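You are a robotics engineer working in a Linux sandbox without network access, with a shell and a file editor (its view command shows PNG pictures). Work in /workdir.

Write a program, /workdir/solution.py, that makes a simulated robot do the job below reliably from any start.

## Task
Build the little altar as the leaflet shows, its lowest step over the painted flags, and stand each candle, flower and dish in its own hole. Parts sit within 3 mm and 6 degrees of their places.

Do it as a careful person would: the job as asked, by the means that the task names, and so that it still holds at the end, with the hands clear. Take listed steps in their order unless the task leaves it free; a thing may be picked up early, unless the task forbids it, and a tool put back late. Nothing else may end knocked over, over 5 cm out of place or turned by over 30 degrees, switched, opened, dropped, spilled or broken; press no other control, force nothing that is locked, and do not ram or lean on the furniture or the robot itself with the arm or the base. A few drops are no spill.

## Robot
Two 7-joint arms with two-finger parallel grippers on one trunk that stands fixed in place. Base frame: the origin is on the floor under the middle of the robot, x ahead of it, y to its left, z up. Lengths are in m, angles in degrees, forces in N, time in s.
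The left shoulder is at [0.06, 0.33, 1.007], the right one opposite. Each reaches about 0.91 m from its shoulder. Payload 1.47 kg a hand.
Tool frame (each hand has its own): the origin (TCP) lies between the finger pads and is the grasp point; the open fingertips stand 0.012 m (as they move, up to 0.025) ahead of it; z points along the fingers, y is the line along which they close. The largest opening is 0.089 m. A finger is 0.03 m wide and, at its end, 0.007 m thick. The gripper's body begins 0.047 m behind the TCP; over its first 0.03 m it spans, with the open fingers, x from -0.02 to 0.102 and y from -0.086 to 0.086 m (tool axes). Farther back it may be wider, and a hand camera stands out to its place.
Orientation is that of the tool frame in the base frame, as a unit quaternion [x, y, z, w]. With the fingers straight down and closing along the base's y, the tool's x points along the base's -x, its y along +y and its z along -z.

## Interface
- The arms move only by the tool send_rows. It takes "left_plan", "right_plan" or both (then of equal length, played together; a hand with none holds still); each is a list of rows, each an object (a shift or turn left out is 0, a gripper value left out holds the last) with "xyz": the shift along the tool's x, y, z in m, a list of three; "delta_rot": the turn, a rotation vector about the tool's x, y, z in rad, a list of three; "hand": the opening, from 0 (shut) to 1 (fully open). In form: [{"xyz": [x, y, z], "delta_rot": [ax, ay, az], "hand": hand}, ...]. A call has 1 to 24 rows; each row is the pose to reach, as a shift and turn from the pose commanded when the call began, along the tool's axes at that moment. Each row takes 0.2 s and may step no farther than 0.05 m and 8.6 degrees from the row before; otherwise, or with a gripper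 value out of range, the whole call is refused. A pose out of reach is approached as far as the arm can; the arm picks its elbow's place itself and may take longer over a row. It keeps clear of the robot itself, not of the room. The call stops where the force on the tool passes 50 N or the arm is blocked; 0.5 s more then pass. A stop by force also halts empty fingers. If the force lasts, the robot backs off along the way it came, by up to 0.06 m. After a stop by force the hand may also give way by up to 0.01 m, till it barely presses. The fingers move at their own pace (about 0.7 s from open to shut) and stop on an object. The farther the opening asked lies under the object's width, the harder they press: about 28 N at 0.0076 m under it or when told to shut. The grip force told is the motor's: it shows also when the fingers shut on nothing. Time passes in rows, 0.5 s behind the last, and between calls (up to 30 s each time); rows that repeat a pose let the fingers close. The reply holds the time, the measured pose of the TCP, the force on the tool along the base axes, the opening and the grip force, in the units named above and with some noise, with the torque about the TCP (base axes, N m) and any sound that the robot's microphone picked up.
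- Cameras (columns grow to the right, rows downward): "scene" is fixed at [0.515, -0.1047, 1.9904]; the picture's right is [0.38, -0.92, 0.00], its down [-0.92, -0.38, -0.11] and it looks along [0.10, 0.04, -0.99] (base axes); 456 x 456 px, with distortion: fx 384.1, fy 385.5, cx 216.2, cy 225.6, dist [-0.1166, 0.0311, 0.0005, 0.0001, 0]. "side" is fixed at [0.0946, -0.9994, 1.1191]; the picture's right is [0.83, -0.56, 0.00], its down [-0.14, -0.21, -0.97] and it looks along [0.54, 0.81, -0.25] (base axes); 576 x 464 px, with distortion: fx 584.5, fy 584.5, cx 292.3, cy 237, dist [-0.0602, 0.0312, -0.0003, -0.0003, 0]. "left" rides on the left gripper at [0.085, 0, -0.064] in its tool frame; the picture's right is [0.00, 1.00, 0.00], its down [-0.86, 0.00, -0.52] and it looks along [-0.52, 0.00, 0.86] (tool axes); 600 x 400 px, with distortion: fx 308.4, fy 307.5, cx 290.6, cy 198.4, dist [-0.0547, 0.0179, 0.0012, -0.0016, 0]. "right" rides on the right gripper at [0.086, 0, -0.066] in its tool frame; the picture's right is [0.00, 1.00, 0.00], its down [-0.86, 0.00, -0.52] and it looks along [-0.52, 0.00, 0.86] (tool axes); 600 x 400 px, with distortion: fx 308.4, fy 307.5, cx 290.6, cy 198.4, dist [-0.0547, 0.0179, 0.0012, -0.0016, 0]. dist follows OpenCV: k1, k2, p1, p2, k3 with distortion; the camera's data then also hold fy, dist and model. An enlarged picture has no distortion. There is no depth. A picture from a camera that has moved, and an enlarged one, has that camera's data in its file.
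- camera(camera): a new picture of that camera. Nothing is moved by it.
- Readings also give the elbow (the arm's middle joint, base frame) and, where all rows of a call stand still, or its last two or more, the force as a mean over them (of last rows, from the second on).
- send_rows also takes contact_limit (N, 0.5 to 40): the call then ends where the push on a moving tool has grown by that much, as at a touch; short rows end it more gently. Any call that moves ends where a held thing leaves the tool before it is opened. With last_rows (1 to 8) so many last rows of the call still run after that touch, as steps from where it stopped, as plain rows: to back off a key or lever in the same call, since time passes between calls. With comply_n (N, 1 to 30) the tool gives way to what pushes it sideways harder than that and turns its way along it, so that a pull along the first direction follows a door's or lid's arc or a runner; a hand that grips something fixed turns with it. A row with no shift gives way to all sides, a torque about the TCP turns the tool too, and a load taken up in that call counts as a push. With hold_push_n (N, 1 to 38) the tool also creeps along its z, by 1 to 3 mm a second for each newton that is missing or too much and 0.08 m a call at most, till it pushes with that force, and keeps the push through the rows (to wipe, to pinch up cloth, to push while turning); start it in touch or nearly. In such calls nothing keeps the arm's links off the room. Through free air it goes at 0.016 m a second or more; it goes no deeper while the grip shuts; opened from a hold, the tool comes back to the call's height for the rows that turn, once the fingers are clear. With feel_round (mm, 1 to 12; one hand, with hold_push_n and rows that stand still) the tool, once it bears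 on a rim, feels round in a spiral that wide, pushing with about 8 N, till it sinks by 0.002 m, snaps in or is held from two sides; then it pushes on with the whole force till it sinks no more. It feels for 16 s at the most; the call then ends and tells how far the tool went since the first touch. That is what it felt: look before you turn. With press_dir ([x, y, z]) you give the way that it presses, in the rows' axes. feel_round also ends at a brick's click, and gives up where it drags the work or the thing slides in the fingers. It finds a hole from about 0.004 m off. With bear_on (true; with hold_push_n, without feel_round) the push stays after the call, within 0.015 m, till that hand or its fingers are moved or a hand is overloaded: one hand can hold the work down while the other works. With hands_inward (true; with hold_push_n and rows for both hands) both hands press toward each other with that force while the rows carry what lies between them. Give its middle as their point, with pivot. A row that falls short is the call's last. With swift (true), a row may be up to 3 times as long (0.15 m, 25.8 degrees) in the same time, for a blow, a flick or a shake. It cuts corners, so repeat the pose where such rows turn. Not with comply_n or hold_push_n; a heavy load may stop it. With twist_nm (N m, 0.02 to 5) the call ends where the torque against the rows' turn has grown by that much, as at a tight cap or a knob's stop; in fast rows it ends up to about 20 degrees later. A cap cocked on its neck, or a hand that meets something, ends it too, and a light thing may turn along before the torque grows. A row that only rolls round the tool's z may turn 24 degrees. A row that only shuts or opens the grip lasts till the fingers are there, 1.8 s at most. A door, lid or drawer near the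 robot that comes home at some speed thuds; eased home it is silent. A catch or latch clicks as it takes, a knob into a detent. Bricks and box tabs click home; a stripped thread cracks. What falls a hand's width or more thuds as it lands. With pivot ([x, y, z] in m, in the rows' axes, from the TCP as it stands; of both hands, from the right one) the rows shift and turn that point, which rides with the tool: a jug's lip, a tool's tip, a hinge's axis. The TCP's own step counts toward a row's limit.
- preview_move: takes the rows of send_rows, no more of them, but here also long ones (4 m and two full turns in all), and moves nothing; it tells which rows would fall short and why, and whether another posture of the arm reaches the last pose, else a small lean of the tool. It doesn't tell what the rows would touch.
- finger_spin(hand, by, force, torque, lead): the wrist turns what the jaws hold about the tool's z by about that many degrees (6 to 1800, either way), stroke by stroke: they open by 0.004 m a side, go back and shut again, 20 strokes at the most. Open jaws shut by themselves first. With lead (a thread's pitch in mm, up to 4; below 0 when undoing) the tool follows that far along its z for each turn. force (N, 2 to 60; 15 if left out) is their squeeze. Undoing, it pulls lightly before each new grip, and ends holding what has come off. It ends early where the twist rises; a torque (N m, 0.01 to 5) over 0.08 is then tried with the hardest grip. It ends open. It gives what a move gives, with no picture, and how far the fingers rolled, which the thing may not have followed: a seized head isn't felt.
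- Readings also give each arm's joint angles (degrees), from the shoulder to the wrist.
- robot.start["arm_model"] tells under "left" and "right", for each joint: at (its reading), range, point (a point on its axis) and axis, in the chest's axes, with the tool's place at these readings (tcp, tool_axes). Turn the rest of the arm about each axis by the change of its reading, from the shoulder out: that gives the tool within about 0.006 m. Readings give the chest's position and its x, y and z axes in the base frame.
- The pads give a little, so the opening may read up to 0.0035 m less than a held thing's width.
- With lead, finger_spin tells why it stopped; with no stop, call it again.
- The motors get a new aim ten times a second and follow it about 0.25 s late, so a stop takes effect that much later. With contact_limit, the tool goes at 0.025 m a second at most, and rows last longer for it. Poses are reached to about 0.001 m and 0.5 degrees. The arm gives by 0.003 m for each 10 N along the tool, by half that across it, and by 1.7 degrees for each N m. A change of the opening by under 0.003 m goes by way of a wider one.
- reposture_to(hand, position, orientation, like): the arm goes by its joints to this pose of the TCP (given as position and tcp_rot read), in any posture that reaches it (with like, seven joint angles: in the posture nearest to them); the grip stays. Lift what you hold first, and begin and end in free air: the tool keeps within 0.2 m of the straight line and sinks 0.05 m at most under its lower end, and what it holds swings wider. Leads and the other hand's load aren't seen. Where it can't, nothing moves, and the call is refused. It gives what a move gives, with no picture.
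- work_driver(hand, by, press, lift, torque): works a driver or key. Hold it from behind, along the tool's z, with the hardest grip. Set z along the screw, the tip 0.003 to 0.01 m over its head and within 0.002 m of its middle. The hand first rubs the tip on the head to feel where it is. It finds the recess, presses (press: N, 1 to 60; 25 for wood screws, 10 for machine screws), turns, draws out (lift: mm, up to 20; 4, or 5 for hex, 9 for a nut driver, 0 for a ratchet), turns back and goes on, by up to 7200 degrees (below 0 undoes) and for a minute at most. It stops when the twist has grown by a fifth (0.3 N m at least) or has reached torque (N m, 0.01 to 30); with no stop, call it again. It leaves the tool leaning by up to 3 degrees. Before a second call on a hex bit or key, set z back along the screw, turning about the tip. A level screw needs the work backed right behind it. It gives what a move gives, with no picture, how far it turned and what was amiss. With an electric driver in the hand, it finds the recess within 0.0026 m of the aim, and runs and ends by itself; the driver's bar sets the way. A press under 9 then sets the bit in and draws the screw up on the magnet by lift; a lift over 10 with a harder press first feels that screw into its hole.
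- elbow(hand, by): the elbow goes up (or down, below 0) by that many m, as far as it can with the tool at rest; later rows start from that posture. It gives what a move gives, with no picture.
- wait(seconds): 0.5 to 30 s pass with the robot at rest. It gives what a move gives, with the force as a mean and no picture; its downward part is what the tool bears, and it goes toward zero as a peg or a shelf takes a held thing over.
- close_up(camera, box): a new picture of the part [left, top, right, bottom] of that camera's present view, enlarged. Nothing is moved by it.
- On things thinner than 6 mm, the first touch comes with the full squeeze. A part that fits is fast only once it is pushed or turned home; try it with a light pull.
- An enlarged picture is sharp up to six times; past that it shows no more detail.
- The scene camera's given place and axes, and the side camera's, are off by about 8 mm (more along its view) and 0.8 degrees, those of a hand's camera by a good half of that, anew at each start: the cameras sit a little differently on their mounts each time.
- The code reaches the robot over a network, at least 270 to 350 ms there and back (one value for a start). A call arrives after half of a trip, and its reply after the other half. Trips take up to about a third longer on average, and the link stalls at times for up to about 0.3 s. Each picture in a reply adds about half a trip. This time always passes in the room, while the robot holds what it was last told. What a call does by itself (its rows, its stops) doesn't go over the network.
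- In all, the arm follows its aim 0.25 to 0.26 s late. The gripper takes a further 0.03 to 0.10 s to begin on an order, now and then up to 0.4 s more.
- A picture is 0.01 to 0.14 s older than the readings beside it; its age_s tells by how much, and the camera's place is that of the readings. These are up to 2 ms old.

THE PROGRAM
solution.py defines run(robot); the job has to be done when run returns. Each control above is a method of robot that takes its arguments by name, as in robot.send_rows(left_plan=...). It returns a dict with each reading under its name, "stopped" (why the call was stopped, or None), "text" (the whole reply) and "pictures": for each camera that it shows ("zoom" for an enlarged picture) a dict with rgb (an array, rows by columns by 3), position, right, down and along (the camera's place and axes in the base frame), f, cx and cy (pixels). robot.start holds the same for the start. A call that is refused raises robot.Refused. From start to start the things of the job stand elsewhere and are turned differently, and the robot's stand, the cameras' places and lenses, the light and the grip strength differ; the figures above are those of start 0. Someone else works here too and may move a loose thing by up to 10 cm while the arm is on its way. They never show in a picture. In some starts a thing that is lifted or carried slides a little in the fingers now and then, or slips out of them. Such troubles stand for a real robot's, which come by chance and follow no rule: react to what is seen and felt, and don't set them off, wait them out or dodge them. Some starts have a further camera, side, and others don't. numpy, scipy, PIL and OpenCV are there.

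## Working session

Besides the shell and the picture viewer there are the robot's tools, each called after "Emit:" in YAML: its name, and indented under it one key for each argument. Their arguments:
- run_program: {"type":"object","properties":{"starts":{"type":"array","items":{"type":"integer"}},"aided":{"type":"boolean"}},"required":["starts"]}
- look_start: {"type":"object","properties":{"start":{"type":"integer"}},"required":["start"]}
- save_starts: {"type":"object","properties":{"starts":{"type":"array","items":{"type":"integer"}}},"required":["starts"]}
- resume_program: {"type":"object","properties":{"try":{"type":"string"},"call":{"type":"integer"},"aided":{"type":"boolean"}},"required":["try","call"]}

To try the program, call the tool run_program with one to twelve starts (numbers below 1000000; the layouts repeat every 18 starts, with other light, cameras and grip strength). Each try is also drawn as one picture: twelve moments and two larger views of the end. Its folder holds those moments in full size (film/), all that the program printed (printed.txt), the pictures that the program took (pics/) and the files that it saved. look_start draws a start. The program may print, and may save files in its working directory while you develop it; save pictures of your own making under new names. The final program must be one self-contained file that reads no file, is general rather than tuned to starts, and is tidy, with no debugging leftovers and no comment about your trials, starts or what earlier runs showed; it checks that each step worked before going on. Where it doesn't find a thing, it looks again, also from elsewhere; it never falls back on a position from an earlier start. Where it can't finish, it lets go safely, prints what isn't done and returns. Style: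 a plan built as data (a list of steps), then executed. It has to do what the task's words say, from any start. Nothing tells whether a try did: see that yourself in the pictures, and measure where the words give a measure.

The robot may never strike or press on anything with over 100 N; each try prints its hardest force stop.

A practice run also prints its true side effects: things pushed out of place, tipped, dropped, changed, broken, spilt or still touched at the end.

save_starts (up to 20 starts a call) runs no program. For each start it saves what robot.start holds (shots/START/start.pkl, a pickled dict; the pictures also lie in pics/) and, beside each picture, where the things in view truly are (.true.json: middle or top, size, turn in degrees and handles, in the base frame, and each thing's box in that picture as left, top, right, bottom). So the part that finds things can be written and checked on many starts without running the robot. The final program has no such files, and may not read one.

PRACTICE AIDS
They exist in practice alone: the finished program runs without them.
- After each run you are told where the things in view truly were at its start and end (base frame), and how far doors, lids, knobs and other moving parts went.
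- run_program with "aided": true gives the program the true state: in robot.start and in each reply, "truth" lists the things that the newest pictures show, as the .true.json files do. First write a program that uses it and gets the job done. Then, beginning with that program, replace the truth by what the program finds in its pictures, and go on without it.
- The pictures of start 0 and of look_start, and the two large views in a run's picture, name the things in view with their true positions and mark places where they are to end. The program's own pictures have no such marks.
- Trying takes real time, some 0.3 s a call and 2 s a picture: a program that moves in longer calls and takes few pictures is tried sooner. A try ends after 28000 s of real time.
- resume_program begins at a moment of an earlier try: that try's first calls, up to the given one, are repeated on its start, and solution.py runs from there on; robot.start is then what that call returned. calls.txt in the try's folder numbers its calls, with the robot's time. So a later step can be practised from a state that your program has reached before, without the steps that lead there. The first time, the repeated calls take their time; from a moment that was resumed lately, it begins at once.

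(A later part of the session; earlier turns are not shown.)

```bash
cd /workdir && cat src/e_arms.py src/h_sight.py
```

```text
# ---------------------------------------------------------------- the arms

SIGN = {"left": 1, "right": -1}
OTHER = {"left": "right", "right": "left"}
FULL_OPENING = 0.089
UPPER_ARM, FOREARM, WRIST_OFFSET, WRIST_TO_TOOL = 0.2977, 0.3512, 0.076, 0.2468
DOWN = np.diag([1.0, -1.0, -1.0])      # fingers down, the hand's camera on the far side


class Trouble(Exception):
    """Something didn't go as expected; the step may be tried again."""


def shoulder(hand):
    return np.array([0.06, 0.33 * SIGN[hand], 1.007])


def tool_axes(yaw, lean):
    """The tool's axes with its camera toward yaw and its fingers leaning that way by lean."""
    return about("z", yaw) @ about("y", -lean) @ DOWN


def wrap(degrees):
    return (degrees + 180) % 360 - 180


class Posture:
    """The arm's elbow-up posture for a tool pose: joint angles, elbow, wrist and the reach to spare."""

    def __init__(self, hand, T):
        z, root = T[:3, 2], shoulder(hand)
        flange = T[:3, 3] - WRIST_TO_TOOL * z
        forearm = flange - root
        for _ in range(4):
            out = unit(forearm - (forearm @ z) * z)
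            self.wrist = flange - WRIST_OFFSET * out
            line = self.wrist - root
            ahead, span = unit(line * [1, 1, 0]), np.linalg.norm(line)
            cosine = (UPPER_ARM ** 2 + span ** 2 - FOREARM ** 2) / (2 * UPPER_ARM * span)
            rise = np.arcsin(line[2] / span) + np.arccos(np.clip(cosine, -1, 1))
            self.elbow = root + UPPER_ARM * (np.cos(rise) * ahead + np.sin(rise) * UP)
            slope = np.arcsin(unit(self.wrist - self.elbow)[2]) - 12.75 * DEG
            forearm = np.cos(slope) * ahead + np.sin(slope) * UP
        self.spare = UPPER_ARM + FOREARM - span
        left, hinge, mirror = np.cross(UP, ahead), unit(np.cross(forearm, z)), -SIGN[hand]
        self.joints = np.array([
            mirror * np.arctan2(ahead[1], ahead[0]), 79.84 * DEG - rise, 0, 10.16 * DEG + rise - slope,
            mirror * np.arctan2(np.cross(left, hinge) @ forearm, left @ hinge), np.arccos(forearm @ z),
            mirror * np.arctan2(np.cross(out, T[:3, 0]) @ z, out @ T[:3, 0])]) / DEG

    @property
    def strain(self):
        """How awkward the posture is; infinite where the arm shouldn't go."""
        twist, bend, roll = np.abs(self.joints[4:])
        if self.spare < 6 * MM or twist > 80 or not 12 < bend < 150 or roll > 160:
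            return np.inf
        stretch = max(0, 3 - self.spare / (10 * MM))
        return stretch + (max(0, 35 - bend) / 12) ** 2 + (twist / 50) ** 2 + (roll / 140) ** 2


def within_reach(hand, T):
    """The pose, leant outward if the arm can't reach it otherwise."""
    axis = unit(np.cross(T[:3, 3] - shoulder(hand), UP))
    for _ in range(4):
        short = 4 * MM - Posture(hand, T).spare
        if short <= 0:
            break
        T = moved(T, np.r_[0, 0, 0, axis * min(short / WRIST_TO_TOOL, 5 * DEG)])
    return T


def arm_balls(hand, T):
    """Balls (middle, radius) that cover the hand, the wrist and the forearm."""
    posture = Posture(hand, T)
    local = np.array([(0, 32, 0, 32), (0, -32, 0, 32), (0, 42, -60, 48), (0, -42, -60, 48), (80, 0, -72, 30),
                      (0, 0, -125, 58), (0, 0, -190, 60), (0, 0, -255, 62)]) * MM
    links = [np.r_[posture.wrist + share * (posture.elbow - posture.wrist), 0.065] for share in (0, 0.25, 0.5)]
    return np.vstack([np.c_[apply(T, local[:, :3]), local[:, 3]], links])


def arms_apart(a, b):
    return (np.linalg.norm(a[:, None, :3] - b[:, :3], axis=2) - a[:, 3:] - b[:, 3]).min()


def between(hand, A, B, shift, degrees):
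    """Poses from A to B in steps of at most that size; the wrist rolls the way that its joint allows."""
    ends = []
    for T in (A, B):
        axis = np.cross(-UP, T[:3, 2])
        lean = unit(axis) * np.arctan2(np.linalg.norm(axis), -T[2, 2])
        line = Posture(hand, T).wrist - shoulder(hand)
        bearing = np.arctan2(line[1], line[0]) / DEG
        yaw = bearing + wrap(heading(turn(-lean) @ T[:3, :3] @ DOWN) - bearing)
        ends.append(np.r_[T[:3, 3], lean, yaw])
    change = ends[1] - ends[0]
    angle = np.hypot(np.linalg.norm(change[3:6]) / DEG, change[6])
    count = max(1, int(np.ceil(max(np.linalg.norm(change[:3]) / shift, angle / degrees))))
    states = ends[0] + np.arange(1, count + 1)[:, None] / count * change
    return [pose(turn(s[3:6]) @ about("z", s[6]) @ DOWN, s[:3]) for s in states]


class Arms:
    """The robot's controls, in base-frame poses."""

    def __init__(self, robot):
        self.robot, self.state = robot, dict(robot.start)
        self.aims = {hand: self.tool(hand) for hand in HANDS}      # where each arm has been told to be

    def call(self, control, **arguments):
        try:
            reply = getattr(self.robot, control)(**arguments)
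        except self.robot.Refused as refusal:
            raise Trouble(f"{control} was refused: {refusal}") from refusal
        self.state.update(reply)
        return reply

    def tool(self, hand):
        return pose(Rotation.from_quat(self.state[hand + "_tcp_rot"]).as_matrix(), self.state[hand + "_position"])

    def opening(self, hand):
        return self.state[hand + "_grip_width"]

    def play(self, hand, poses, opening=None, **options):
        """Sends the poses as rows and tells why the robot stopped, if it did."""
        for first in range(0, len(poses), 24):
            rows = []
            for T in poses[first:first + 24]:
                step = inverse(self.aims[hand]) @ T
                rows.append({"xyz": step[:3, 3].tolist(), "delta_rot": turn_vector(step[:3, :3]).tolist()})
                if opening is not None:
                    rows[-1]["hand"] = float(np.clip(opening / FULL_OPENING, 0, 1))
            reply = self.call("send_rows", **{hand + "_plan": rows}, **options)
            if reply["stopped"] or "out of reach" in reply["text"] or "hold_push_n" in options:
                self.aims[hand] = self.tool(hand)
                return reply["stopped"] or ("out of reach" if "out of reach" in reply["text"] else None)
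            self.aims[hand] = T
        error = difference(self.tool(hand), T)
        self.aims[hand] = moved(T, error * (0.25 if np.linalg.norm(error[:2]) < 1.8 * MM else 0.8))
        return None

    def move(self, hand, way, shift=0.04, degrees=7.0, opening=None, **options):
        """Moves through the poses of way in rows of at most that size, and comes to rest."""
        poses, rows = [self.aims[hand]], []
        for T in way:
            poses += between(hand, poses[-1], T, shift, degrees)
        poses = poses[:1] + [within_reach(hand, T) for T in poses[1:]]
        for A, B in zip(poses, poses[1:]):
            rows += between(hand, A, B, 0.048, 8.0)
        return self.play(hand, rows + rows[-1:] * 2, opening, **options)

    def grip(self, hand, opening):
        self.play(hand, [self.aims[hand]] * 2, opening)
        return self.opening(hand)

    def reposture(self, hand, T):
        reply = self.call("reposture_to", hand=hand, position=T[:3, 3].tolist(), like=Posture(hand, T).joints.tolist(),
                          orientation=Rotation.from_matrix(T[:3, :3]).as_quat().tolist())
        self.aims[hand] = self.tool(hand) if reply["stopped"] else T

    def twisted(self, hand, degrees=50):
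        """Whether the arm has drifted that far from its elbow-up posture."""
        drift = np.abs(self.state[hand + "_joint angles"] - Posture(hand, self.tool(hand)).joints)
        return drift[2] > degrees or drift[4] > degrees + 20


# ---------------------------------------------------------------- keeping track of the parts

# The kit, in the order in which it is looked for: colour, kind, number, height as laid out (mm).
KIT = [("brown", "base", 1, 0), ("purple", "purple step", 1, 12), ("pink", "pink step", 1, 12),
       ("orange", "orange step", 1, 12), ("wood", "side", 2, 20), ("yellow", "marigold", 2, 16),
       ("green", "arch", 1, 0), ("green", "cross", 1, 16), ("blue", "candle", 2, 16), ("cream", "bowl", 2, 6),
       ("red", "pot", 1, 6), ("wood", "post", 2, 16), ("white", "candle", 2, 16)]

# The least support for a part that is where it was expected, for one found elsewhere, and for no doubt left.
SEEN, FOUND, SURE = 0.26, 0.44, 0.62

# How the parts lie that have fallen over.
FALLEN = {"side": [about("x", 90), about("x", -90)], "arch": [about("y", 94.5)], "cross": [about("y", 94)],
          "marigold": [about("y", 82)], "post": [about("y", 90)], "candle": [about("y", 93.3)],
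          "bowl": [about("y", 48)], "pot": [about("y", 48)]}


def spread(part, shift):
    """How far a resting part may be from where it is thought to be."""
    if part.fallen:
        return doubt(shift, 5)
    if "step" in part.kind:
        return doubt(shift, [1, 5, 3], part.pose[:3, :3])
    return doubt(shift, [0.005, 0.005, 3] if part.kind == "base" else [0.03, 0.03, 6])


def grip_spread(part, tool):
    """How far a held part may be from where it is thought to be: flat pads leave it three ways to move."""
    bulging = part.kind in ("marigold", "bowl", "pot")
    across, roll = 0.5 if bulging else 0.04, 1.0 if bulging or "step" in part.kind else 0.04
    lever = np.eye(6)
    lever[:3, 3:] = np.cross(part.pose[:3, 3] - tool[:3, 3], np.eye(3))
    return lever @ doubt([2, across, 2], [roll, 2, roll if part.kind in ROUND else 0.04], tool[:3, :3]) @ lever.T


class Sight(World):
    """Finds the parts and measures them again before they are touched."""

    def tour(self):
        """Pictures of the whole table: from the scene camera, and from both hands in turn."""
        above = [self.shoot(["scene"], patch(WORKSPACE + [0, y, 0], 0.215))[0] for y in (0.3, -0.03, -0.36)]
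        rounds = []
        for hand, y in (("right", -0.27), ("left", 0.17)):
            if not self.busy(hand):
                rounds.append(self.look_round(hand, WORKSPACE + [0.1 * self.whim(), y + 0.2 * self.whim(), 0.02], 5))
                self.go_home(hand)
        return above, [view for views in itertools.zip_longest(*rounds) for view in views if view]

    def survey(self):
        """Finds the whole kit, how the cameras sit and where the table is free."""
        for hand in HANDS:
            self.arms.reposture(hand, HOME[hand])
        above, close = self.tour()
        self.learn_table_colour(above + close)
        found, missing = [], []
        for colour, kind, _, height in KIT[:4]:
            rests, finds = resting(kind, TABLE_HEIGHT + height * MM, sunk=True), []
            for view in above + close[:4]:
                if view in above or not any(find.support > FOUND for find in finds):
                    finds += search(Part(colour, kind), [view], rests, found, doubt([9, 9, 3], [0.01, 0.01, 5]),
                                    WORKSPACE, 0.7, count=2)
            if not any(find.support > FOUND for find in finds):
                raise Trouble(f"no {kind} is in sight")
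            found.append(max(finds, key=lambda find: find.support))
            note(kind, round(found[-1].support, 2), found[-1].pose[:3, 3])  # DEV
        for _ in range(2):
            calibrate(above + close, found, lambda part: spread(part, 30))
        for colour, kind, number, height in KIT[4:]:
            rests = resting(kind, found[0].pose[2, 3] + height * MM, sunk=True)
            for _ in range(number):
                for scouts, count in ((4, 3), (len(close), 8)):
                    finds = search(Part(colour, kind), close, rests, found, doubt([6, 6, 4], [0.03, 0.03, 6]),
                                   WORKSPACE, 0.7, scouts, count)
                    note(colour, kind, [(round(find.support, 2), find.pose[:3, 3].round(3)) for find in finds[:2]])  # DEV
                    if finds and finds[0].support > FOUND:
                        found.append(finds[0])
                        break
                else:
                    missing.append(finds[0] if finds else Part(colour, kind, pose(None, WORKSPACE)))
        bodies = [Body([part], spread(part, 8)) for part in found]
        fit(above + close, bodies, found, 3 * MM, list(self.cameras.values()))
        note("survey", [(p.kind[:4], round(p.support, 2)) for p in found])  # DEV
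        self.base, self.parts, self.lost = found[0], found, missing
        self.table = Table(self.base.pose[2, 3], above + close, found + missing)
        self.face_flags(close)

    def learn_table_colour(self, views):
        spots = np.stack(np.mgrid[-34:38, -120:110, :1], -1).reshape(-1, 3) * 5 * MM + WORKSPACE
        for camera in self.cameras.values():
            colours = []
            for view in (view for view in views if view.camera is camera):
                pixels = view.project(spots)[0]
                colours.append(sample(view.rgb, pixels)[view.contains(pixels) & ~view.hidden(spots, [])])
            camera.table_colour = commonest(np.vstack(colours))

    def face_flags(self, views):
        """Turns the base's frame so that its -x is toward the face with the painted flags."""
        painted = {}
        for side in (-1, 1):
            face = apply(self.base.pose, np.stack(np.mgrid[:1, -120:121:2, 6:18:2], -1).reshape(-1, 3) * MM
                         + [side * 0.105, 0, 0])
            for view in views:
                if unit(view.pose[:3, 3] - face.mean(0)) @ self.base.pose[:3, 0] * side > 0.15:
                    pixels = view.project(face)[0]
                    shown = view.contains(pixels) & ~view.hidden(face, self.others(self.base))
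                    logs = np.log(sample(view.rgb, pixels)[shown] / view.camera.table_colour + 0.1)
                    painted.setdefault(side, []).extend(np.ptp(logs, axis=1) > 0.35)
        share = {side: np.mean(painted[side]) if len(painted.get(side, ())) > 100 else 0.08 for side in (-1, 1)}
        note("flags", share)  # DEV
        if share[1] > share[-1]:
            self.base.pose = self.base.pose @ pose(about("z", 180))

    def refit(self, part, views):
        """Measures a loose part where it is thought to be; tells whether it is there."""
        trial = replace(part)
        covariance = doubt([4, 4, 1], 0.01) + spread(part, 0.1) / 4
        fit(views, [Body([trial], covariance)], self.others(part), 6 * MM)
        note("refit", part.kind, round(trial.support, 2), change(trial.pose, part.pose))  # DEV
        if trial.support > SEEN:
            part.pose, part.support = trial.pose, trial.support
        return trial.support > SEEN

    def altar_body(self, parts, shift=4, degrees=2):
        return Body(parts, doubt([shift, shift, 0.7], [0.01, 0.01, degrees]), self.altar)

    def refit_altar(self, views, reach=8 * MM):
        """Measures the altar where it is thought to be; tells whether it is there."""
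        body, before = self.altar_body(self.altar[:6]), [part.pose for part in self.altar]
        found = fit(views, [body], self.parts, reach)
        note("altar", round(support(found), 2), change(body.pose, body.prior))  # DEV
        if support(found) < SEEN:
            for part, T in zip(self.altar, before):
                part.pose = T
        return support(found) >= SEEN

    def rests(self, part):
        """The ways in which a part may have come to rest, in groups of one height and lean; likeliest first."""
        if part in self.altar:
            yield resting(part.kind, part.pose[2, 3], sunk=True)
            return
        laid_out = next(height for _, kind, _, height in KIT if kind == part.kind)
        yield resting(part.kind, self.table.height + laid_out * MM, sunk=True)
        for height in [0, 19] + [slot.place[2] + 8 for slot in self.mounted if "step" in slot.kind]:
            for lean in FALLEN.get(part.kind, []):
                yield resting(part.kind, self.table.height + height * MM, lean)
            if height != laid_out:
                yield resting(part.kind, self.table.height + height * MM, sunk=True)

    def settled(self, part, views):
        """A part as it is found close to its last pose, where it may have sunk or be stuck askew."""
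        extent = np.abs(part.shape.corners).max(0)
        steps = [5 * MM / max(extent[2], reach) for reach in extent[1::-1]]
        leans = [part.pose @ pose(turn(np.r_[np.multiply(steps, counts), 0]))
                 for counts in itertools.product(range(-2, 3), repeat=2)]
        shifts = np.stack(np.mgrid[-8:9:2, -8:9:2, -30:15:2], -1).reshape(-1, 3) * MM
        trial = replace(part, sunk=not part.fallen, shaded=False)
        trial.pose = lock_on(views, trial, leans, shifts, self.parts)
        fit(views, [Body([trial], doubt(4, 4))], self.parts, 6 * MM)
        note("settled", round(trial.support, 2), change(trial.pose, part.pose))  # DEV
        return replace(trial, support=0) if any(overlap(trial, other) for other in self.parts) else trial

    def seek(self, part):
        """A part as it is found anew, first near its last place and then all over the table."""
        free = [hand for hand in HANDS if not self.busy(hand)]
        for hand in free:
            self.go_home(hand)
        known = self.others(*self.altar) if part in self.altar else self.parts
        best = replace(part, support=0)
        for wide in (False, True):
            if wide:
                near, (above, close) = WORKSPACE, self.tour()
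                views = close + above
            else:
                near = np.r_[part.middle[:2], (part.middle[2] + self.table.height) / 2]
                views = self.look_round(max(free, key=lambda hand: SIGN[hand] * near[1]), near, 4, 0.17)
                if part not in self.altar:
                    best = self.settled(part, views)
            keep("seek", views, known)  # DEV
            for rests in self.rests(part):
                if best.support > 0.75:
                    break
                model = Part(part.colour, part.kind, rests[0], sunk=tilt(rests[0]) < 30)
                turns = doubt([6, 6, 5], 5) if "step" in part.kind else spread(model, [6, 6, 5])
                finds = search(model, views, rests, known, turns, near, 0.7 if wide else 0.22,
                               count=3 if model.fallen else 6)
                finds = [find for find in finds if not (find.fallen and self.table.takes_up(find.cloud))]
                note("seek", part, round(tilt(rests[0])), rests[0][2, 3].round(3), [(round(c.support, 2), c.middle.round(3)) for c in finds[:2]])  # DEV
                best = max([best] + finds, key=lambda find: find.support)
            if best.support > (FOUND if wide else SURE):
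                return best
        raise Trouble(f"the {part} isn't to be seen")

    def find_lost(self):
        while self.lost:
            self.parts.append(replace(self.seek(self.lost[0]), strayed=True))
            del self.lost[0]

    def find_altar(self):
        """Finds the altar anew by its lowest step or, before that is on, by its base."""
        mark = next((part for part in self.altar if part.kind == "purple step"), self.base)
        found = nearest_alike(mark.kind, self.seek(mark).pose, mark.pose)
        self.altar_body([mark]).move(difference(found, mark.pose) * [1, 1, 0, 0, 0, 1])

    def carriers(self, part):
        """The mounted parts that tell best where a part's seat is."""
        also = {"pink step": ("purple step", "orange step"), "arch": ("orange step", "pink step")}
        kinds = (CARRIER[part.kind], *also.get(part.kind, ()))
        return [other for other in self.altar if other.kind in kinds and other is not part]

    def gauge(self, slot, cameras):
        """Measures the held part and its seat side by side; tells whether the seat is there."""
        held, seat = self.held, self.seat(slot)
        part, others = held.part, self.others(held.part)
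        views = self.shoot(cameras, np.vstack([part.cloud, apply(seat, part.shape.cloud), patch(seat[:3, 3], 0.035)]))
        tool, believed = self.arms.tool(held.hand), part.pose
        covariance, shifts = grip_spread(part, tool), grid(tool[:3, 0], tool[:3, 2], 0.018, 1.5 * MM)
        swings = [tool @ pose(about("y", degrees)) @ held.in_hand for degrees in range(-30, 31, 3)]
        guessed = [lock_on(views, part, swings[first:first + 7], shifts, others) for first in (0, 7, 14)]
        scored = []
        for T in [believed] + guessed:
            trial = replace(part, pose=T)
            score = evidence(fit(views, [Body([trial], covariance)], others, 4 * MM))
            scored.append((score + 12, believed) if T is believed else (score, trial.pose))
            note("  trial", round(trial.support, 2), round(score), change(trial.pose, believed))  # DEV
        part.pose = max(scored, key=lambda entry: entry[0])[1]
        mounts = [view.slacken(*slack) for view, slack in zip(views, ((0.5, 0.15), (1.5, 0.3)))]
        bodies = [Body([part], covariance), self.altar_body(self.carriers(part))]
        found = fit(views, bodies, self.parts, 5 * MM, mounts)
        carried = support([contour for contour in found if contour.part is not part])
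        note("gauge", round(part.support, 2), change(part.pose, believed), round(carried, 2), change(bodies[1].pose, bodies[1].prior))  # DEV
        keep("gauge", views, self.parts)  # DEV
        if part.support > SEEN:
            held.in_hand = inverse(tool) @ part.pose
        self.follow()
        return carried > SEEN

    def sits(self, part, slot, views):
        """Whether the views show a part well within its slot's tolerance."""
        trial = replace(part, pose=nearest_alike(part.kind, self.seat(slot), part.pose), shaded=True)
        views = [copy.copy(view) for view in views]
        mounts = [view.slacken(1.0, 0.2) for view in views]
        bodies = [Body([trial], doubt([1.5, 1.5, 3], 2)), self.altar_body(self.carriers(part), 2, 1)]
        fit(views, bodies, self.others(part) + [trial], 5 * MM, mounts)
        error = difference(trial.pose, nearest_alike(part.kind, self.seat(slot), trial.pose))
        note("misfit", round(trial.support, 2), change(trial.pose, nearest_alike(part.kind, self.seat(slot), trial.pose)), part)  # DEV
        keep("misfit", views, self.others(part) + [trial])  # DEV
        return trial.support > SURE and np.linalg.norm(error[:3]) < 2.7 * MM and np.linalg.norm(error[3:]) < 5 * DEG
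```

```bash
cd /workdir && cat dev/drop.py; cat /tmp/c.py; cat /tmp/l.sh; cat dev/ed.py; cat dev/env.py; ls runs | tail -30; grep -n "==\|TROUBLE\|STOP\|take\|DROP" runs/015_start207/log.txt | head -40
```

```text
# ---- DEV: let one step go somewhere along its carry
del PLAN[7:-1]
_travel = World.travel
def _dropping(self, hand, goal, opening=None):
    if 'drop' not in DEV:
        rng = np.random.default_rng(int(np.asarray(self.arms.robot.start['pictures']['scene']['rgb'], np.int64).sum()))
        DEV['drop'] = [rng.choice(['purple step', 'orange step', 'pink step']), rng.uniform(0.03, 1.0)]
    if self.busy(hand) and self.held.part.kind == DEV['drop'][0]:
        DEV['drop'][0] = None
        way = self.way(hand, goal, self.arms.opening(hand))[0]
        if self.way(hand, goal, self.arms.opening(hand))[1] < 10 * MM: self.go_home(OTHER[hand])
        poses = [T for A, B in zip([self.arms.aims[hand]] + way, way) for T in between(hand, A, B, 0.025, 7)]
        n = max(1, int(DEV['drop'][1] * len(poses)))
        self.arms.play(hand, [within_reach(hand, T) for T in poses[:n]])
        note('DROP', self.held.part, round(DEV['drop'][1], 2), (self.arms.tool(hand) @ self.held.in_hand)[:3, 3], heading(self.arms.tool(hand) @ self.held.in_hand))
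        self.arms.grip(hand, 0.061); self.arms.grip(hand, 0); self.follow()
    return _travel(self, hand, goal, opening)
World.travel = _dropping
import sys
exec(open('dev/env.py').read())
d,a,b=sys.argv[1],int(sys.argv[2]),int(sys.argv[3])
L=load_calls('runs/'+d)
for i in range(a,b+1):
    n,kw,r=L[i]; prev=next(L[j][2] for j in range(i-1,0,-1) if isinstance(L[j][2],dict) and 'right_position' in L[j][2])
    t=r.get('truth'); t=t['things'] if isinstance(t,dict) else t
    base=[(x['centre'],x['yaw']) for x in t or [] if x['name']=='altar base']
    print(i,n,[k for k in kw],r.get('right_position'),r.get('right_contact_force'),r.get('right_grip_width'),base)
    if 'right_plan' in kw and len(sys.argv)>4 and i==int(sys.argv[4]):
        T=pose(Rotation.from_quat(prev['right_tcp_rot']).as_matrix(),prev['right_position'])
        for k,row in enumerate(kw['right_plan']): print('    ',k+1,apply(T,np.array(row['xyz'])).round(3).tolist())
        print(r['text'][:600])
#!/bin/bash
# l.sh RUN from to
sed -n "$2,$3p" /workdir/runs/$1/log.txt | grep -v "  trial" | sed 's/stopped in row \([0-9]*\).*/row \1/; s/array//g; s/  */ /g' | cut -c1-${4:-190}
def sub(f,old,new):
    p='/workdir/src/'+f; s=open(p).read()
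    assert s.count(old)==1,(f,s.count(old),old[:60])
    open(p,'w').write(s.replace(old,new))
def cut(f,a,b,new):
    p='/workdir/src/'+f; s=open(p).read(); i=s.index(a); j=s.index(b,i+1) if b else len(s)
    open(p,'w').write(s[:i]+new+s[j:])
import glob
exec(open('dev/replay.py').read().split("def replay(")[0])
exec(compile(''.join(open(f).read() for f in sorted(glob.glob('src/[a-z]_*.py')))+open('dev/hooks.py').read(),'all','exec')); exec(open('dev/vis.py').read()); DEV['echo']=True
def kept(d):
    out=[]
    for tag,call,vs,ps in pickle.load(open(d+'/kept.pkl','rb')):
        out.append((tag,call,[View(v['pic'],Camera(mount=v['mount'],table_colour=v['colour']),[(gripper_solid(w),T) for w,(_,T) in zip(v['w'],v['grippers'])]) for v in vs],[Part(*p) for p in ps]))
    return out
013_start107
013_start108
013_start109
013_start110
013_start111
013_start112
014_start106
014_start113
014_start114
014_start115
014_start116
014_start117
014_start118
014_start119
014_start120
014_start121
014_start122
014_start123
015_start201
015_start202
015_start203
015_start204
015_start205
015_start206
015_start207
015_start208
015_start209
015_start210
015_start211
015_start212
1:[0 p0 0s c1] == survey
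23:[44 p13 89s c63] == mount wood side at (0, -100, 22)
24:[44 p13 89s c63] take side right 2.9 <0.852 -0.328 0.822 yaw0 lean20 sp13 q[ 0 49  0]> <0.790 -0.172 0.823 yaw-4 lean20 sp54 q[-9 39 24]>
35:[63 p18 159s c64] == draw_base
38:[63 p18 159s c66] take bowl left 0.3 <0.599 0.088 0.772 yaw-76 lean-0 sp134 q[  0  45 -52]> <0.568 0.448 0.772 yaw-30 lean0 sp203 q[  0  37 -43]>
43:[75 p19 190s c67] take bowl right 0.1 <0.603 -0.144 0.773 yaw36 lean-0 sp150 q[  0  43 -17]> <0.568 -0.560 0.772 yaw0 lean0 sp167 q[  0  41 -24]>
49:[87 p20 218s c69] take pot left 0.0 <0.584 -0.035 0.772 yaw-29 lean0 sp87 q[ 0 51  6]> <0.652 0.460 0.772 yaw15 lean0 sp119 q[ 0 47  3]>
53:[98 p21 245s c70] take side right 2.0 <0.789 -0.172 0.823 yaw-4 lean10 sp17 q[-3 60 18]> <0.632 -0.160 0.823 yaw0 lean10 sp166 q[-5 36 21]>
58:[115 p24 286s c71] == mount wood side at (0, 100, 22)
59:[115 p24 286s c71] take side right 3.6 <0.852 -0.272 0.822 yaw0 lean20 sp10 q[-2 50  5]> <0.637 0.040 0.823 yaw-1 lean20 sp103 q[-20  36  51]>
62:[123 p25 308s c71] STOP stopped in row 13 (right hand): the held thing left the tool; the commanded pose is now the measured one
63:[123 p25 308s c71] TROUBLE the wood side slipped out of the fingers 
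69:[138 p29 342s c101] take side right 5.2 <0.732 -0.073 0.795 yaw-19 lean27 sp80 q[-34  34  69]> <0.688 0.016 0.844 yaw-91 lean-45 sp65 q[56 54 75]>
71:[143 p30 382s c101] TROUBLE the right hand was stopped: stopped in row 3 (right hand): the force on the tool changed by as much as was asked; the commanded pose now lies on the row's line, as far along as the tool got 
77:[158 p34 415s c136] TROUBLE the wood side can't be brought to a better place 
83:[173 p38 480s c174] take side right 14.3 <0.726 -0.081 0.789 yaw-14 lean40 sp103 q[-65  25  99]> <0.688 0.017 0.845 yaw-91 lean-36 sp59 q[43 53 86]>
85:[178 p39 520s c174] TROUBLE the right hand was stopped: stopped in row 3 (right hand): the force on the tool changed by as much as was asked; the commanded pose now lies on the row's line, as far along as the tool got 
101:[234 p56 669s c356] TROUBLE the wood side isn't to be seen 
107:[246 p60 725s c385] TROUBLE the wood side can't be brought to a better place 
```

```bash
cd /workdir && cat src/a_geom.py src/b_shapes.py
```

```text
"""Builds the little altar of the leaflet with both arms.

Every part has a small solid model. Parts are found by their colour and outline and then measured by
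fitting the model's edges to the pictures; the same fit finds how the cameras really sit. The job
itself is the list PLAN at the end of this file.
"""
import copy
import itertools
from dataclasses import dataclass, field, replace
from functools import cached_property

import cv2
import numpy as np
from scipy.spatial import ConvexHull, cKDTree
from scipy.spatial.transform import Rotation

MM = 0.001
DEG = np.pi / 180
UP = np.array([0.0, 0.0, 1.0])
HANDS = ("left", "right")


# ---------------------------------------------------------------- poses

def pose(rotation=None, position=(0, 0, 0)):
    T = np.eye(4)
    if rotation is not None:
        T[:3, :3] = rotation
    T[:3, 3] = position
    return T


def inverse(T):
    return pose(T[:3, :3].T, -T[:3, :3].T @ T[:3, 3])


def apply(T, points):
    return np.asarray(points) @ T[:3, :3].T + T[:3, 3]


def shifted(T, by):
    return pose(T[:3, :3], T[:3, 3] + by)


def turn(vector):
    return cv2.Rodrigues(np.asarray(vector, float))[0]


def turn_vector(rotation):
    return Rotation.from_matrix(rotation).as_rotvec()


def about(axis, degrees):
    return turn(np.eye(3)["xyz".index(axis)] * degrees * DEG)


def unit(v):
    return v / np.maximum(np.linalg.norm(v, axis=-1, keepdims=True), 1e-12)


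def difference(A, B):
    """The shift and the turn, in base axes, that take pose B to pose A."""
    return np.r_[A[:3, 3] - B[:3, 3], turn_vector(A[:3, :3] @ B[:3, :3].T)]


def moved(T, step):
    return pose(turn(step[3:]) @ T[:3, :3], T[:3, 3] + step[:3])


def heading(T):
    return np.arctan2(T[1, 0] - T[0, 1], T[0, 0] + T[1, 1]) / DEG


def tilt(T):
    return np.arccos(np.clip(T[2, 2], -1, 1)) / DEG


# ---------------------------------------------------------------- solid models (sizes in mm)

def box(x, y, z, bevel=(0, 0)):
    """Corners of a box over three ranges; bevel chamfers its bottom and top."""
    levels = [(z[0], bevel[0]), (z[0] + bevel[0], 0), (z[1] - bevel[1], 0), (z[1], bevel[1])]
    return np.array([(a, b, h) for h, cut in levels
                     for a in (x[0] + cut, x[1] - cut) for b in (y[0] + cut, y[1] - cut)], float)


def circle(radius, y=0.0, count=24):
    angle = np.arange(count) * 2 * np.pi / count
    return np.c_[radius * np.cos(angle), y + radius * np.sin(angle)]


def rectangle(half_x, half_y, y=0.0):
    return np.array([(half_x, y - half_y), (half_x, y + half_y), (-half_x, y + half_y), (-half_x, y - half_y)])


def lathe(*profile):
    """Corners of a round body given as (radius, height) pairs."""
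    return np.vstack([np.c_[circle(r), np.full(24, z)] for r, z in profile])


def along(a, b, spacing):
    count = max(1, round(np.linalg.norm(b - a) / spacing))
    return a + (np.arange(count)[:, None] + 0.5) / count * (b - a)


def triangle(a, b, c):
    count = int(max(np.linalg.norm(b - a), np.linalg.norm(c - a)) / (5 * MM)) + 1
    u, v = (np.mgrid[:count, :count].reshape(2, -1, 1) + 1 / 3) / count
    return (a + u * (b - a) + v * (c - a))[(u + v)[:, 0] < 1]


def thinned(points, spacing):
    return points[np.unique((points / spacing).round(), axis=0, return_index=True)[1]]


class Solid:
    """A union of convex pieces that rays can hit."""

    def __init__(self, pieces):
        self.hulls = [ConvexHull(np.unique(p, axis=0) * MM) for p in pieces]
        self.planes = [np.unique(h.equations.round(7), axis=0) for h in self.hulls]
        self.corners = np.vstack([h.points for h in self.hulls])
        self.middle = (self.corners.min(0) + self.corners.max(0)) / 2
        self.radius = np.linalg.norm(self.corners - self.middle, axis=1).max()

    def distance(self, points):
        """A lower bound of each point's distance from the solid; below 0 inside it."""
        return np.min([(points @ p[:, :3].T + p[:, 3]).max(1) for p in self.planes], axis=0)

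    def first_hit(self, origin, directions):
        """How far each ray goes before it enters the solid."""
        hit = np.full(len(directions), np.inf)
        to_middle = self.middle - origin
        near = np.flatnonzero(to_middle @ to_middle - (directions @ to_middle) ** 2 < self.radius ** 2)
        for planes in self.planes if len(near) else ():
            rate = directions[near] @ planes[:, :3].T
            reach = -(planes[:, :3] @ origin + planes[:, 3]) / np.where(np.abs(rate) < 1e-9, 1e-9, rate)
            enter = np.where(rate <= -1e-9, reach, 0).max(1)
            leave = np.where(rate > -1e-9, reach, np.inf).min(1)
            hit[near] = np.minimum(hit[near], np.where(enter < leave, enter, np.inf))
        return hit


class Shape(Solid):
    """A solid with sample points along its edges, each with its direction and its two faces' normals.

    The first plain pieces don't have the part's colour; lumpy is the number of a piece whose real form
    follows the model only roughly.
    """

    def __init__(self, pieces, holes=(), spacing=3.0, plain=0, lumpy=None):
        super().__init__(pieces)
        samples = []
        for number, hull in enumerate(self.hulls):
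            for i, j in {(min(i, j), max(i, j)) for i, row in enumerate(hull.neighbors) for j in row}:
                a, b = hull.points[np.intersect1d(hull.simplices[i], hull.simplices[j])]
                first, second = hull.equations[[i, j], :3]
                if first @ second < 0.9995:
                    samples.append(self.sample(a, b, first, second, spacing, number))
        edges = np.vstack(samples)
        point, first, second = edges[:, :3], edges[:, 6:9], edges[:, 9:12]
        free = [self.distance(point + 0.4 * MM * a - 0.2 * MM * b) > 0 for a, b in ((first, second), (second, first))]
        samples = [edges[free[0] & free[1]]]
        for loop, face in itertools.product(holes, (1, -1)):
            height = (self.corners[:, 2] * face).max() * face
            loop = np.c_[loop * MM, np.full(len(loop), height)]
            for a, b in zip(loop, np.roll(loop, -1, axis=0)):
                samples.append(self.sample(a, b, face * UP, np.cross(UP, unit(b - a)), spacing, -1))
        edges = np.vstack(samples)
        self.points, self.tangents, self.first, self.second = np.split(edges[:, :12], 4, axis=1)
        self.lengths, piece = edges[:, 12], edges[:, 13].astype(int)
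        self.rim, self.lumpy = piece < 0, piece == lumpy
        self.painted = self.rim | (piece >= plain)
        self.sharp = (self.first * self.second).sum(1) < 0.5
        self.cloud = thinned(self.points, 4 * MM)
        faces = np.vstack([triangle(*hull.points[corners]) for hull in self.hulls for corners in hull.simplices])
        self.skin = np.vstack([self.cloud, thinned(faces, 7 * MM)])

    @staticmethod
    def sample(a, b, first, second, spacing, piece):
        points = along(a, b, spacing * MM)
        rest = np.r_[unit(b - a), first, second, np.linalg.norm(b - a) / len(points), piece]
        return np.c_[points, np.tile(rest, (len(points), 1))]


def step_shape(holes):
    slots = [rectangle(11.3, 4.3, y) for y in (-100, 100)]
    return Shape([box((-28, 28), (-135, 135), (0, 8))], slots + holes, 4.0)


def side_shape():
    pieces = [box((-70, 70), (-4, 4), (-18, 0), (1.5, 0))]
    for x, z in ((-60, 30), (0, 60), (60, 90)):
        pieces.append(box((x - 30, 90), (-4, 4), (z - 30, z)))
        pieces.append(box((x - 11, x + 11), (-4, 4), (z, z + 8), (0, 1.5)))
    return Shape(pieces)


def arch_shape():
    angle = np.linspace(0, np.pi, 21)
    centre = np.c_[118 * np.cos(angle), 14 + 56 * np.sin(angle)]
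    normal = unit(np.c_[56 * np.cos(angle), 118 * np.sin(angle)])
    cuts = [[(x, *(c + s * n)) for x in (-4, 4) for s in (-7.7, 7.5)] for c, n in zip(centre, normal)]
    blocks = [box((-9, 9), (y - 9, y + 9), (0, 14)) for y in (-118, 118)]
    return Shape(blocks + [np.array(a + b) for a, b in zip(cuts, cuts[1:])], spacing=4.0)


def dish_shape(*top):
    foot, cup = lathe((8.5, -6), (9.5, -5), (9.5, 0)), lathe((12.5, 0), (19.5, 6), (21.6, 13), (22, 20))
    return Shape([foot, cup, lathe(*top)])


PEG = lathe((2.5, -12), (4, -10.5), (4, 0))

# A part's origin is where it rests on its support; x runs from the altar's front to its back.
SHAPES = {
    "base": Shape([box((-105, 105), (-145, 145), (0, 22))], [rectangle(70.3, 4.3, y) for y in (-100, 100)], 4.0),
    "side": side_shape(),
    "purple step": step_shape([circle(9.8, y, 16) for y in (-68, 0, 68)]),
    "orange step": step_shape([circle(4.3, y, 12) for y in (-72, -24, 24, 72)]),
    "pink step": step_shape([circle(4.3, y, 12) for y in (-118, -60, 60, 118)] + [rectangle(4.3, 6.3)]),
    "marigold": Shape([PEG, lathe((8.5, 0), (11, 6), (11, 16), (8, 22)),
                       lathe((9, 22), (14, 27), (15, 33), (13, 39), (6, 44))],
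                      spacing=2.0, plain=2, lumpy=2),
    "cross": Shape([box((-4, 4), (-6, 6), (-12, 0), (1.5, 0)), box((-10, 10), (-14, 14), (0, 10)),
                    box((-4, 4), (-6, 6), (10, 98)), box((-4, 4), (-27, 27), (64, 76))], spacing=2.0),
    "post": Shape([PEG, lathe((8, 0), (8, 70)), lathe((4, 70), (4, 80.5), (2.5, 82))], spacing=2.0),
    "arch": arch_shape(),
    "candle": Shape([PEG, lathe((8.5, 0), (9.5, 2.8)), lathe((7, 3.25), (7, 45.8))], spacing=2.0, plain=2),
    "bowl": dish_shape((19.5, 20), (19.5, 20.7)),
    "pot": dish_shape((19, 20), (19, 24), (13, 27)),
}


def fingertip(opening):
    """How far the fingertips stand ahead of the TCP at an opening, both in mm."""
    return np.sqrt(55 ** 2 - (opening / 2 - 7.5) ** 2) - 29


def gripper_boxes(opening):
    """The gripper as boxes (lower and upper corner) in its tool frame, in m."""
    y, tip = opening / MM / 2, fingertip(opening / MM)
    link = 54 + 0.75 * y
    finger = [((-15, y, tip - 41), (15, y + 7, tip)),
              ((-9, y, tip - 56), (9, y + 13.5, tip - 8)),
              ((-16, y + 6, tip - 62), (16, y + 25, tip - 38)),
              ((-16, min(y + 16, 45), tip - 92), (16, link, tip - 54))]
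    mirrored = [((a[0], -b[1], a[2]), (b[0], -a[1], b[2])) for a, b in finger]
    body = [((-25, -51, -90), (25, 51, -47)), ((-50, -51, -260), (46, 51, -77)), ((0, -14, -100), (102, 14, -55))]
    return np.array(finger + mirrored + body, float) * MM


def gripper_solid(opening):
    """The gripper, a little enlarged, as a thing that hides others."""
    return Solid([box(*zip(a - 1.5, b + 1.5)) for a, b in gripper_boxes(opening)[:-1] / MM])
```

```bash
cd /workdir && export OMP_NUM_THREADS=1; python3 /tmp/c.py 015_start207 119 124 123; grep -n "==\|TROUBLE\|STOP\|take\|DROP" runs/015_start211/log.txt | cut -c1-200 | head -14
```

```text
119 send_rows ['right_plan'] [0.8514, -0.2713, 0.8919] [0.4, 0.6, -0.1] 0.0213 [([0.628, -0.06, 0.751], -91.0)]
120 send_rows ['right_plan', 'contact_limit'] [0.8517, -0.2719, 0.8214] [-0.3, 0.4, -0.4] 0.0213 [([0.628, -0.06, 0.751], -91.0)]
121 send_rows ['right_plan'] [0.8517, -0.2719, 0.8215] [0.0, -0.3, 0.7] 0.0082 [([0.628, -0.06, 0.751], -91.0)]
122 send_rows ['right_plan', 'contact_limit'] [0.8518, -0.2711, 0.8514] [0.8, 0.0, -0.3] 0.0082 [([0.628, -0.06, 0.751], -91.0)]
123 send_rows ['right_plan'] [0.7019, -0.0509, 0.9006] [-1.0, 1.5, 0.6] 0.0 [([0.616, -0.011, 0.751], -89.0)]
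     1 [0.84, -0.255, 0.867]
     2 [0.829, -0.238, 0.882]
     3 [0.818, -0.222, 0.897]
     4 [0.806, -0.206, 0.912]
     5 [0.795, -0.189, 0.927]
     6 [0.784, -0.173, 0.942]
     7 [0.772, -0.156, 0.953]
     8 [0.757, -0.135, 0.942]
     9 [0.742, -0.113, 0.931]
     10 [0.727, -0.091, 0.92]
     11 [0.712, -0.069, 0.909]
     12 [0.697, -0.047, 0.898]
     13 [0.682, -0.025, 0.887]
     14 [0.667, -0.003, 0.877]
     15 [0.652, 0.018, 0.866]
     16 [0.637, 0.04, 0.855]
     17 [0.637, 0.04, 0.855]
     18 [0.637, 0.04, 0.855]
clock: 307.6
left_position: [0.6531, 0.4599, 0.8113]
left_tcp_rot: [0.992, 0.129, -0.002, -0.002]
left_contact_force: [-0.1, 0.3, -0.7]
left_ft_torque: [0.01, 0.01, -0.01]
left_grip_width: 0.0526
left_grip_force: 0.0
left_joint angles: [-22.3, 37.1, 12.4, 92.1, -9.8, 52.1, 8.5]
left_elbow: [0.2677, 0.4051, 1.2131]
right_position: [0.7019, -0.0509, 0.9006]
right_tcp_rot: [0.986, 0.006, 0.169, 0.002]
right_contact_force: [-1.0, 1.5, 0.6]
right_ft_torque: [-0.08, -0.07, -0.01]
right_grip_width: 0.0
right_grip_force: 22.3
right_joint angles: [14.3, 37.5, 15.0, 82.1, -24.4, 45.8, 39.0]
right_elbow:
124 send_rows ['left_plan'] [0.7025, -0.0528, 0.9016] [-0.4, 0.4, 0.0] 0.0 [([0.616, -0.011, 0.751], -89.0)]
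1:[0 p0 0s c1] == survey
23:[44 p13 88s c61] == mount wood side at (0, -100, 22)
24:[44 p13 88s c61] take side right 2.9 <0.853 -0.329 0.822 yaw-0 lean20 sp12 q[ 0 49  0]> <0.768 -0.137 0.824 yaw0 lean20 sp68 q[-9 37 22]>
35:[63 p18 156s c63] == draw_base
38:[63 p18 156s c64] take bowl left 0.0 <0.610 0.059 0.773 yaw-24 lean0 sp111 q[ 0 48  2]> <0.568 0.472 0.773 yaw15 lean0 sp197 q[ 0 38 -1]>
43:[74 p19 185s c66] take bowl right 0.2 <0.594 -0.128 0.773 yaw52 lean0 sp154 q[  0  42 -31]> <0.568 -0.536 0.773 yaw15 lean0 sp177 q[  0  40 -37]>
48:[85 p20 212s c69] take pot right 0.2 <0.598 -0.050 0.773 yaw-16 lean0 sp118 q[ 0 47 44]> <0.652 -0.536 0.773 yaw-60 lean0 sp98 q[ 0 50 41]>
52:[97 p21 243s c70] take side right 0.6 <0.767 -0.137 0.824 yaw0 lean10 sp30 q[-3 56 17]> <0.632 -0.160 0.824 yaw0 lean10 sp166 q[-5 36 21]>
57:[114 p24 281s c71] == mount wood side at (0, 100, 22)
58:[114 p24 281s c71] take side right 3.6 <0.853 -0.273 0.822 yaw-0 lean20 sp10 q[-2 50  6]> <0.636 0.039 0.824 yaw-1 lean20 sp104 q[-20  36  50]>
61:[122 p25 302s c71] STOP stopped in row 13 (right hand): the held thing left the tool; the commanded pose is now the measured one
62:[122 p25 302s c71] TROUBLE the wood side slipped out of the fingers 
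67:[138 p29 338s c96] TROUBLE the wood side can't be brought to a better place 
70:[153 p33 396s c100] TROUBLE the wood side can't be brought to a better place 
```

```bash
cd /workdir && cat dev/replay.py dev/hooks.py; for r in 208 209 212; do echo == $r; grep -n "==\|TROUBLE\|STOP\|take\|DROP\|seek\|settled\|park" runs/015_start$r/log.txt | sed 's/array//g; s/  */ /g' | cut -c1-200 | awk '/DROP/{f=1} f' | head -24; done
```

```text
"""Replays a recorded run offline: replay.py RUNDIR [last call] ; keeps (tag, call, views, parts) in K"""
import sys, glob, os, copy
def load_calls(d):
    import pickle, cv2
    L=[]
    with open(d+'/calls.pkl','rb') as f:
        while True:
            try: L.append(pickle.load(f))
            except EOFError: break
    return L
class Done(BaseException): pass
class Replay:
    class Refused(Exception): pass
    def __init__(s,d,last=10**9):
        s.L=load_calls(d); s.start=s.L[0][2]; s.i=0; s.last=last; s.pics=sorted(glob.glob(d+'/pics/*_zoom.png'),key=lambda f:int(os.path.basename(f).split('_')[0])); s.k=0
    def __getattr__(s,name):
        def call(**kw):
            s.i+=1
            if s.i>=len(s.L) or s.i>s.last: raise Done()
            n,a,r=s.L[s.i]
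            if n!=name: raise Done(f'diverged at {s.i}: {n} vs {name}')
            if isinstance(r,str): raise s.Refused(r)
            if r['pictures']: r['pictures']['zoom']['rgb']=cv2.imread(s.pics[s.k])[...,::-1].copy(); s.k+=1
            return r
        return call
def replay(d,last=10**9,echo=True):
    exec(compile(open(d+'/solution.py').read(),d+'/solution.py','exec'),globals()); exec(open('dev/vis.py').read(),globals())
    DEV['echo']=True; K=[]
    if not echo: globals()['note']=lambda *a:None
    def kp(tag,views,parts):
        K.append((tag,DEV['calls'],[dict(pic=dict(rgb=v.rgb.astype(np.uint8),f=v.f,cx=v.centre[0],cy=v.centre[1],position=v.given[:3,3],right=v.given[:3,0],down=v.given[:3,1],along=v.given[:3,2]),mount=v.camera.mount.copy(),colour=v.camera.table_colour,grippers=[(s.corners[:,1].max(),T) for s,T in v.blockers],w=[[r[h+'_grip_width'] for _,_,r in R.L[:R.i+1] if h+'_grip_width' in r][-1] for h in HANDS]) for v in views],[(p.colour,p.kind,p.pose.copy(),p.sunk) for p in parts]))
    DEV['keep']=kp; R=Replay(d,last)
    try: run(R)
    except Done as e: print('done',e)
    pickle.dump(K,open(d+'/kept.pkl','wb')); return K
if __name__=='__main__': replay(sys.argv[1],int(sys.argv[2]) if len(sys.argv)>2 else 10**9,False)

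# ---- DEV hooks
import pickle, time, os, glob, traceback
np.set_printoptions(precision=3, suppress=True, linewidth=200)
DEV = dict(clock=0.0, calls=0, pics=0, out=None, t0=time.time())
def note(*a):
    line = '[%d p%d %.0fs c%.0f] ' % (DEV['calls'], DEV['pics'], DEV['clock'], time.process_time()) + ' '.join(str(x) for x in a).replace('np.float64', '').replace('np.float32', '')
    if DEV.get('echo'): print(line)
    else:
        with open('log.txt', 'a') as f: f.write(line + '\n')
def change(A, B):
    d = difference(A, B); return '(%.1f %.1f %.1f|%.1f %.1f %.1f)' % (*(d[:3] / MM), *(d[3:] / DEG))
def describe(h, T):
    P = Posture(h, T)
    return '<%.3f %.3f %.3f yaw%.0f lean%.0f sp%.0f q%s>' % (*T[:3, 3], np.degrees(np.arctan2(-T[0, 1], T[1, 1])) % 360 - 180, np.degrees(np.arcsin(T[2, 0])), P.spare / MM, P.joints[4:].round().astype(int))
def keep(tag, views, parts):
    if DEV.get('keep'): DEV['keep'](tag, views, parts)
class Recorder:
    def __init__(self, robot):
        self.robot, self.start, self.Refused = robot, robot.start, robot.Refused
        self.save = not DEV.get('echo')
        self.put(('start', {}, robot.start))
    def put(self, entry):
        if self.save:
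            n, kw, r = entry
            if isinstance(r, dict) and n != 'start': r = dict(r, pictures={k: {a: b for a, b in p.items() if a != 'rgb'} for k, p in r.get('pictures', {}).items()})
            with open('calls.pkl', 'ab') as f: pickle.dump((n, kw, r), f)
    def __getattr__(self, name):
        def call(**kw):
            try: r = getattr(self.robot, name)(**kw)
            except self.Refused as e:
                self.put((name, kw, str(e))); note('REFUSED', name, e); raise
            DEV['calls'] += 1; DEV['clock'] = r.get('clock', DEV['clock']); DEV['pics'] += bool(r.get('pictures'))
            self.put((name, kw, r))
            if r.get('stopped') and 'contact_limit' not in kw: note('STOP', r['stopped'])
            for l in r['text'].split('\n'):
                if 'sound' in l.lower() or 'out of reach' in l: note('TEXT', l[:200])
            return r
        return call
def recorded(robot): return Recorder(robot)
== 208
87:[166 p36 389s c76] DROP orange step 0.68 [0.659 0.085 0.881] -150.51287432705854
88:[168 p36 392s c76] TROUBLE the orange step slipped out of the fingers 
89:[184 p40 430s c79] settled 0.14 (0.4 -1.7 -29.5|4.7 -21.5 -0.1)
90:[184 p40 430s c83] seek orange step 0 0.753 [((0.22), ([0.646, 0.078, 0.769])), ((0.2), ([0.628, 0.108, 0.772]))]
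91:[184 p40 430s c88] seek orange step 0 0.741 [((0.18), ([0.683, 0.132, 0.747]))]
92:[184 p40 430s c93] seek orange step 0 0.76 [((0.24), ([0.647, 0.083, 0.766])), ((0.2), ([0.635, 0.111, 0.778]))]
93:[184 p40 430s c97] seek orange step 0 0.801 [((0.2), ([0.641, 0.097, 0.809]))]
94:[225 p53 532s c104] seek orange step 0 0.753 [((0.4), ([0.641, 0.093, 0.815])), ((0.19), ([0.642, 0.081, 0.794]))]
95:[225 p53 532s c109] seek orange step 0 0.741 [((0.2), ([0.638, 0.079, 0.793])), ((0.17), ([0.642, 0.075, 0.775]))]
96:[225 p53 532s c115] seek orange step 0 0.76 [((0.16), ([0.639, 0.078, 0.775])), ((0.06), ([0.728, 0.102, 0.763]))]
97:[225 p53 532s c120] seek orange step 0 0.801 [((0.17), ([0.619, 0.137, 0.805])), ((0.07), ([0.754, 0.057, 0.807]))]
98:[225 p53 532s c120] TROUBLE the orange step isn't to be seen 
99:[238 p57 580s c123] settled 0.14 (-0.0 0.4 -28.4|4.3 -19.5 -0.0)
100:[238 p57 580s c128] seek orange step 0 0.753 [((0.25), ([0.666, 0.094, 0.764])), ((0.23), ([0.636, 0.117, 0.779]))]
101:[238 p57 580s c132] seek orange step 0 0.741 [((0.23), ([0.646, 0.077, 0.765]))]
102:[238 p57 580s c136] seek orange step 0 0.76 [((0.27), ([0.663, 0.096, 0.767])), ((0.19), ([0.628, 0.11 , 0.778]))]
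103:[238 p57 580s c140] seek orange step 0 0.801 [((0.23), ([0.653, 0.092, 0.805]))]
104:[280 p70 686s c147] seek orange step 0 0.753 [((0.15), ([0.646, 0.075, 0.77 ]))]
105:[280 p70 686s c151] seek orange step 0 0.741 []
106:[280 p70 686s c155] seek orange step 0 0.76 [((0.17), ([0.643, 0.08 , 0.768]))]
107:[280 p70 686s c159] seek orange step 0 0.801 [((0.18), ([0.616, 0.134, 0.803])), ((0.16), ([0.642, 0.095, 0.809]))]
108:[280 p70 686s c159] TROUBLE the orange step isn't to be seen 
109:[293 p74 730s c162] settled 0.14 (-1.6 3.6 -27.2|4.5 -20.6 -0.2)
110:[293 p74 730s c165] seek orange step 0 0.753 [((0.25), ([0.647, 0.079, 0.775])), ((0.19), ([0.628, 0.107, 0.764]))]
== 209
88:[168 p36 400s c79] DROP orange step 0.29 [0.727 0.269 0.815] -109.56836216088736
89:[170 p36 404s c79] TROUBLE the orange step slipped out of the fingers 
90:[186 p40 441s c82] settled 0.93 (0.0 2.9 -53.8|-1.1 -1.9 1.3)
92:[186 p40 441s c84] take orange step left 9.3 <0.727 0.272 0.784 yaw-18 lean10 sp96 q[ 3 40 -16]> <0.626 -0.060 0.846 yaw-91 lean10 sp56 q[ 10 58 -64]>
95:[195 p41 467s c85] STOP stopped in row 10 (left hand): the held thing left the tool; the commanded pose is now the measured one
96:[195 p41 467s c85] TROUBLE the orange step slipped out of the fingers 
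97:[211 p45 500s c88] settled 0.05 (7.7 -3.9 12.5|-6.9 20.2 0.6)
98:[211 p45 500s c93] seek orange step 0 0.751 [((0.97), ([0.696, 0.079, 0.766]))]
100:[211 p45 500s c139] TROUBLE the orange step can't be brought to a better place 
101:[226 p49 564s c142] settled 0.95 (-0.2 -0.1 0.3|0.3 -0.1 0.1)
103:[226 p49 564s c184] TROUBLE the orange step can't be brought to a better place 
104:[240 p53 627s c186] settled 0.95 (0.1 -0.0 -0.1|0.1 -0.0 -0.0)
106:[240 p53 627s c228] TROUBLE the orange step can't be brought to a better place 
107:[255 p57 693s c231] settled 0.97 (-0.0 0.1 0.1|0.0 0.0 0.0)
109:[255 p57 693s c266] TROUBLE the orange step can't be brought to a better place 
== 212
87:[167 p36 400s c75] DROP orange step 0.59 [0.66 0.099 0.888] -145.65446708387518
88:[169 p36 403s c75] TROUBLE the orange step slipped out of the fingers 
89:[186 p40 442s c78] settled 0.06 (-8.3 7.6 -20.6|12.5 -10.2 -0.9)
90:[186 p40 442s c82] seek orange step 0 0.753 [((0.87), ([0.686, 0.106, 0.757]))]
92:[186 p40 442s c98] TROUBLE the orange step can't be brought to a better place 
93:[201 p44 497s c101] settled 0.93 (-0.1 0.1 0.3|-0.1 0.1 -0.0)
95:[201 p44 497s c117] TROUBLE the orange step can't be brought to a better place 
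96:[215 p48 546s c120] settled 0.88 (0.2 -0.0 0.1|-0.3 0.0 -0.0)
98:[215 p48 546s c134] TROUBLE the orange step can't be brought to a better place 
99:[229 p52 592s c137] settled 0.92 (-0.1 -0.1 -0.2|-0.0 0.0 -0.0)
101:[229 p52 592s c151] TROUBLE the orange step can't be brought to a better place 
102:[243 p56 640s c154] settled 0.78 (-1.0 1.3 4.0|-8.2 0.7 0.0)
104:[243 p56 640s c165] TROUBLE the orange step can't be brought to a better place 
```

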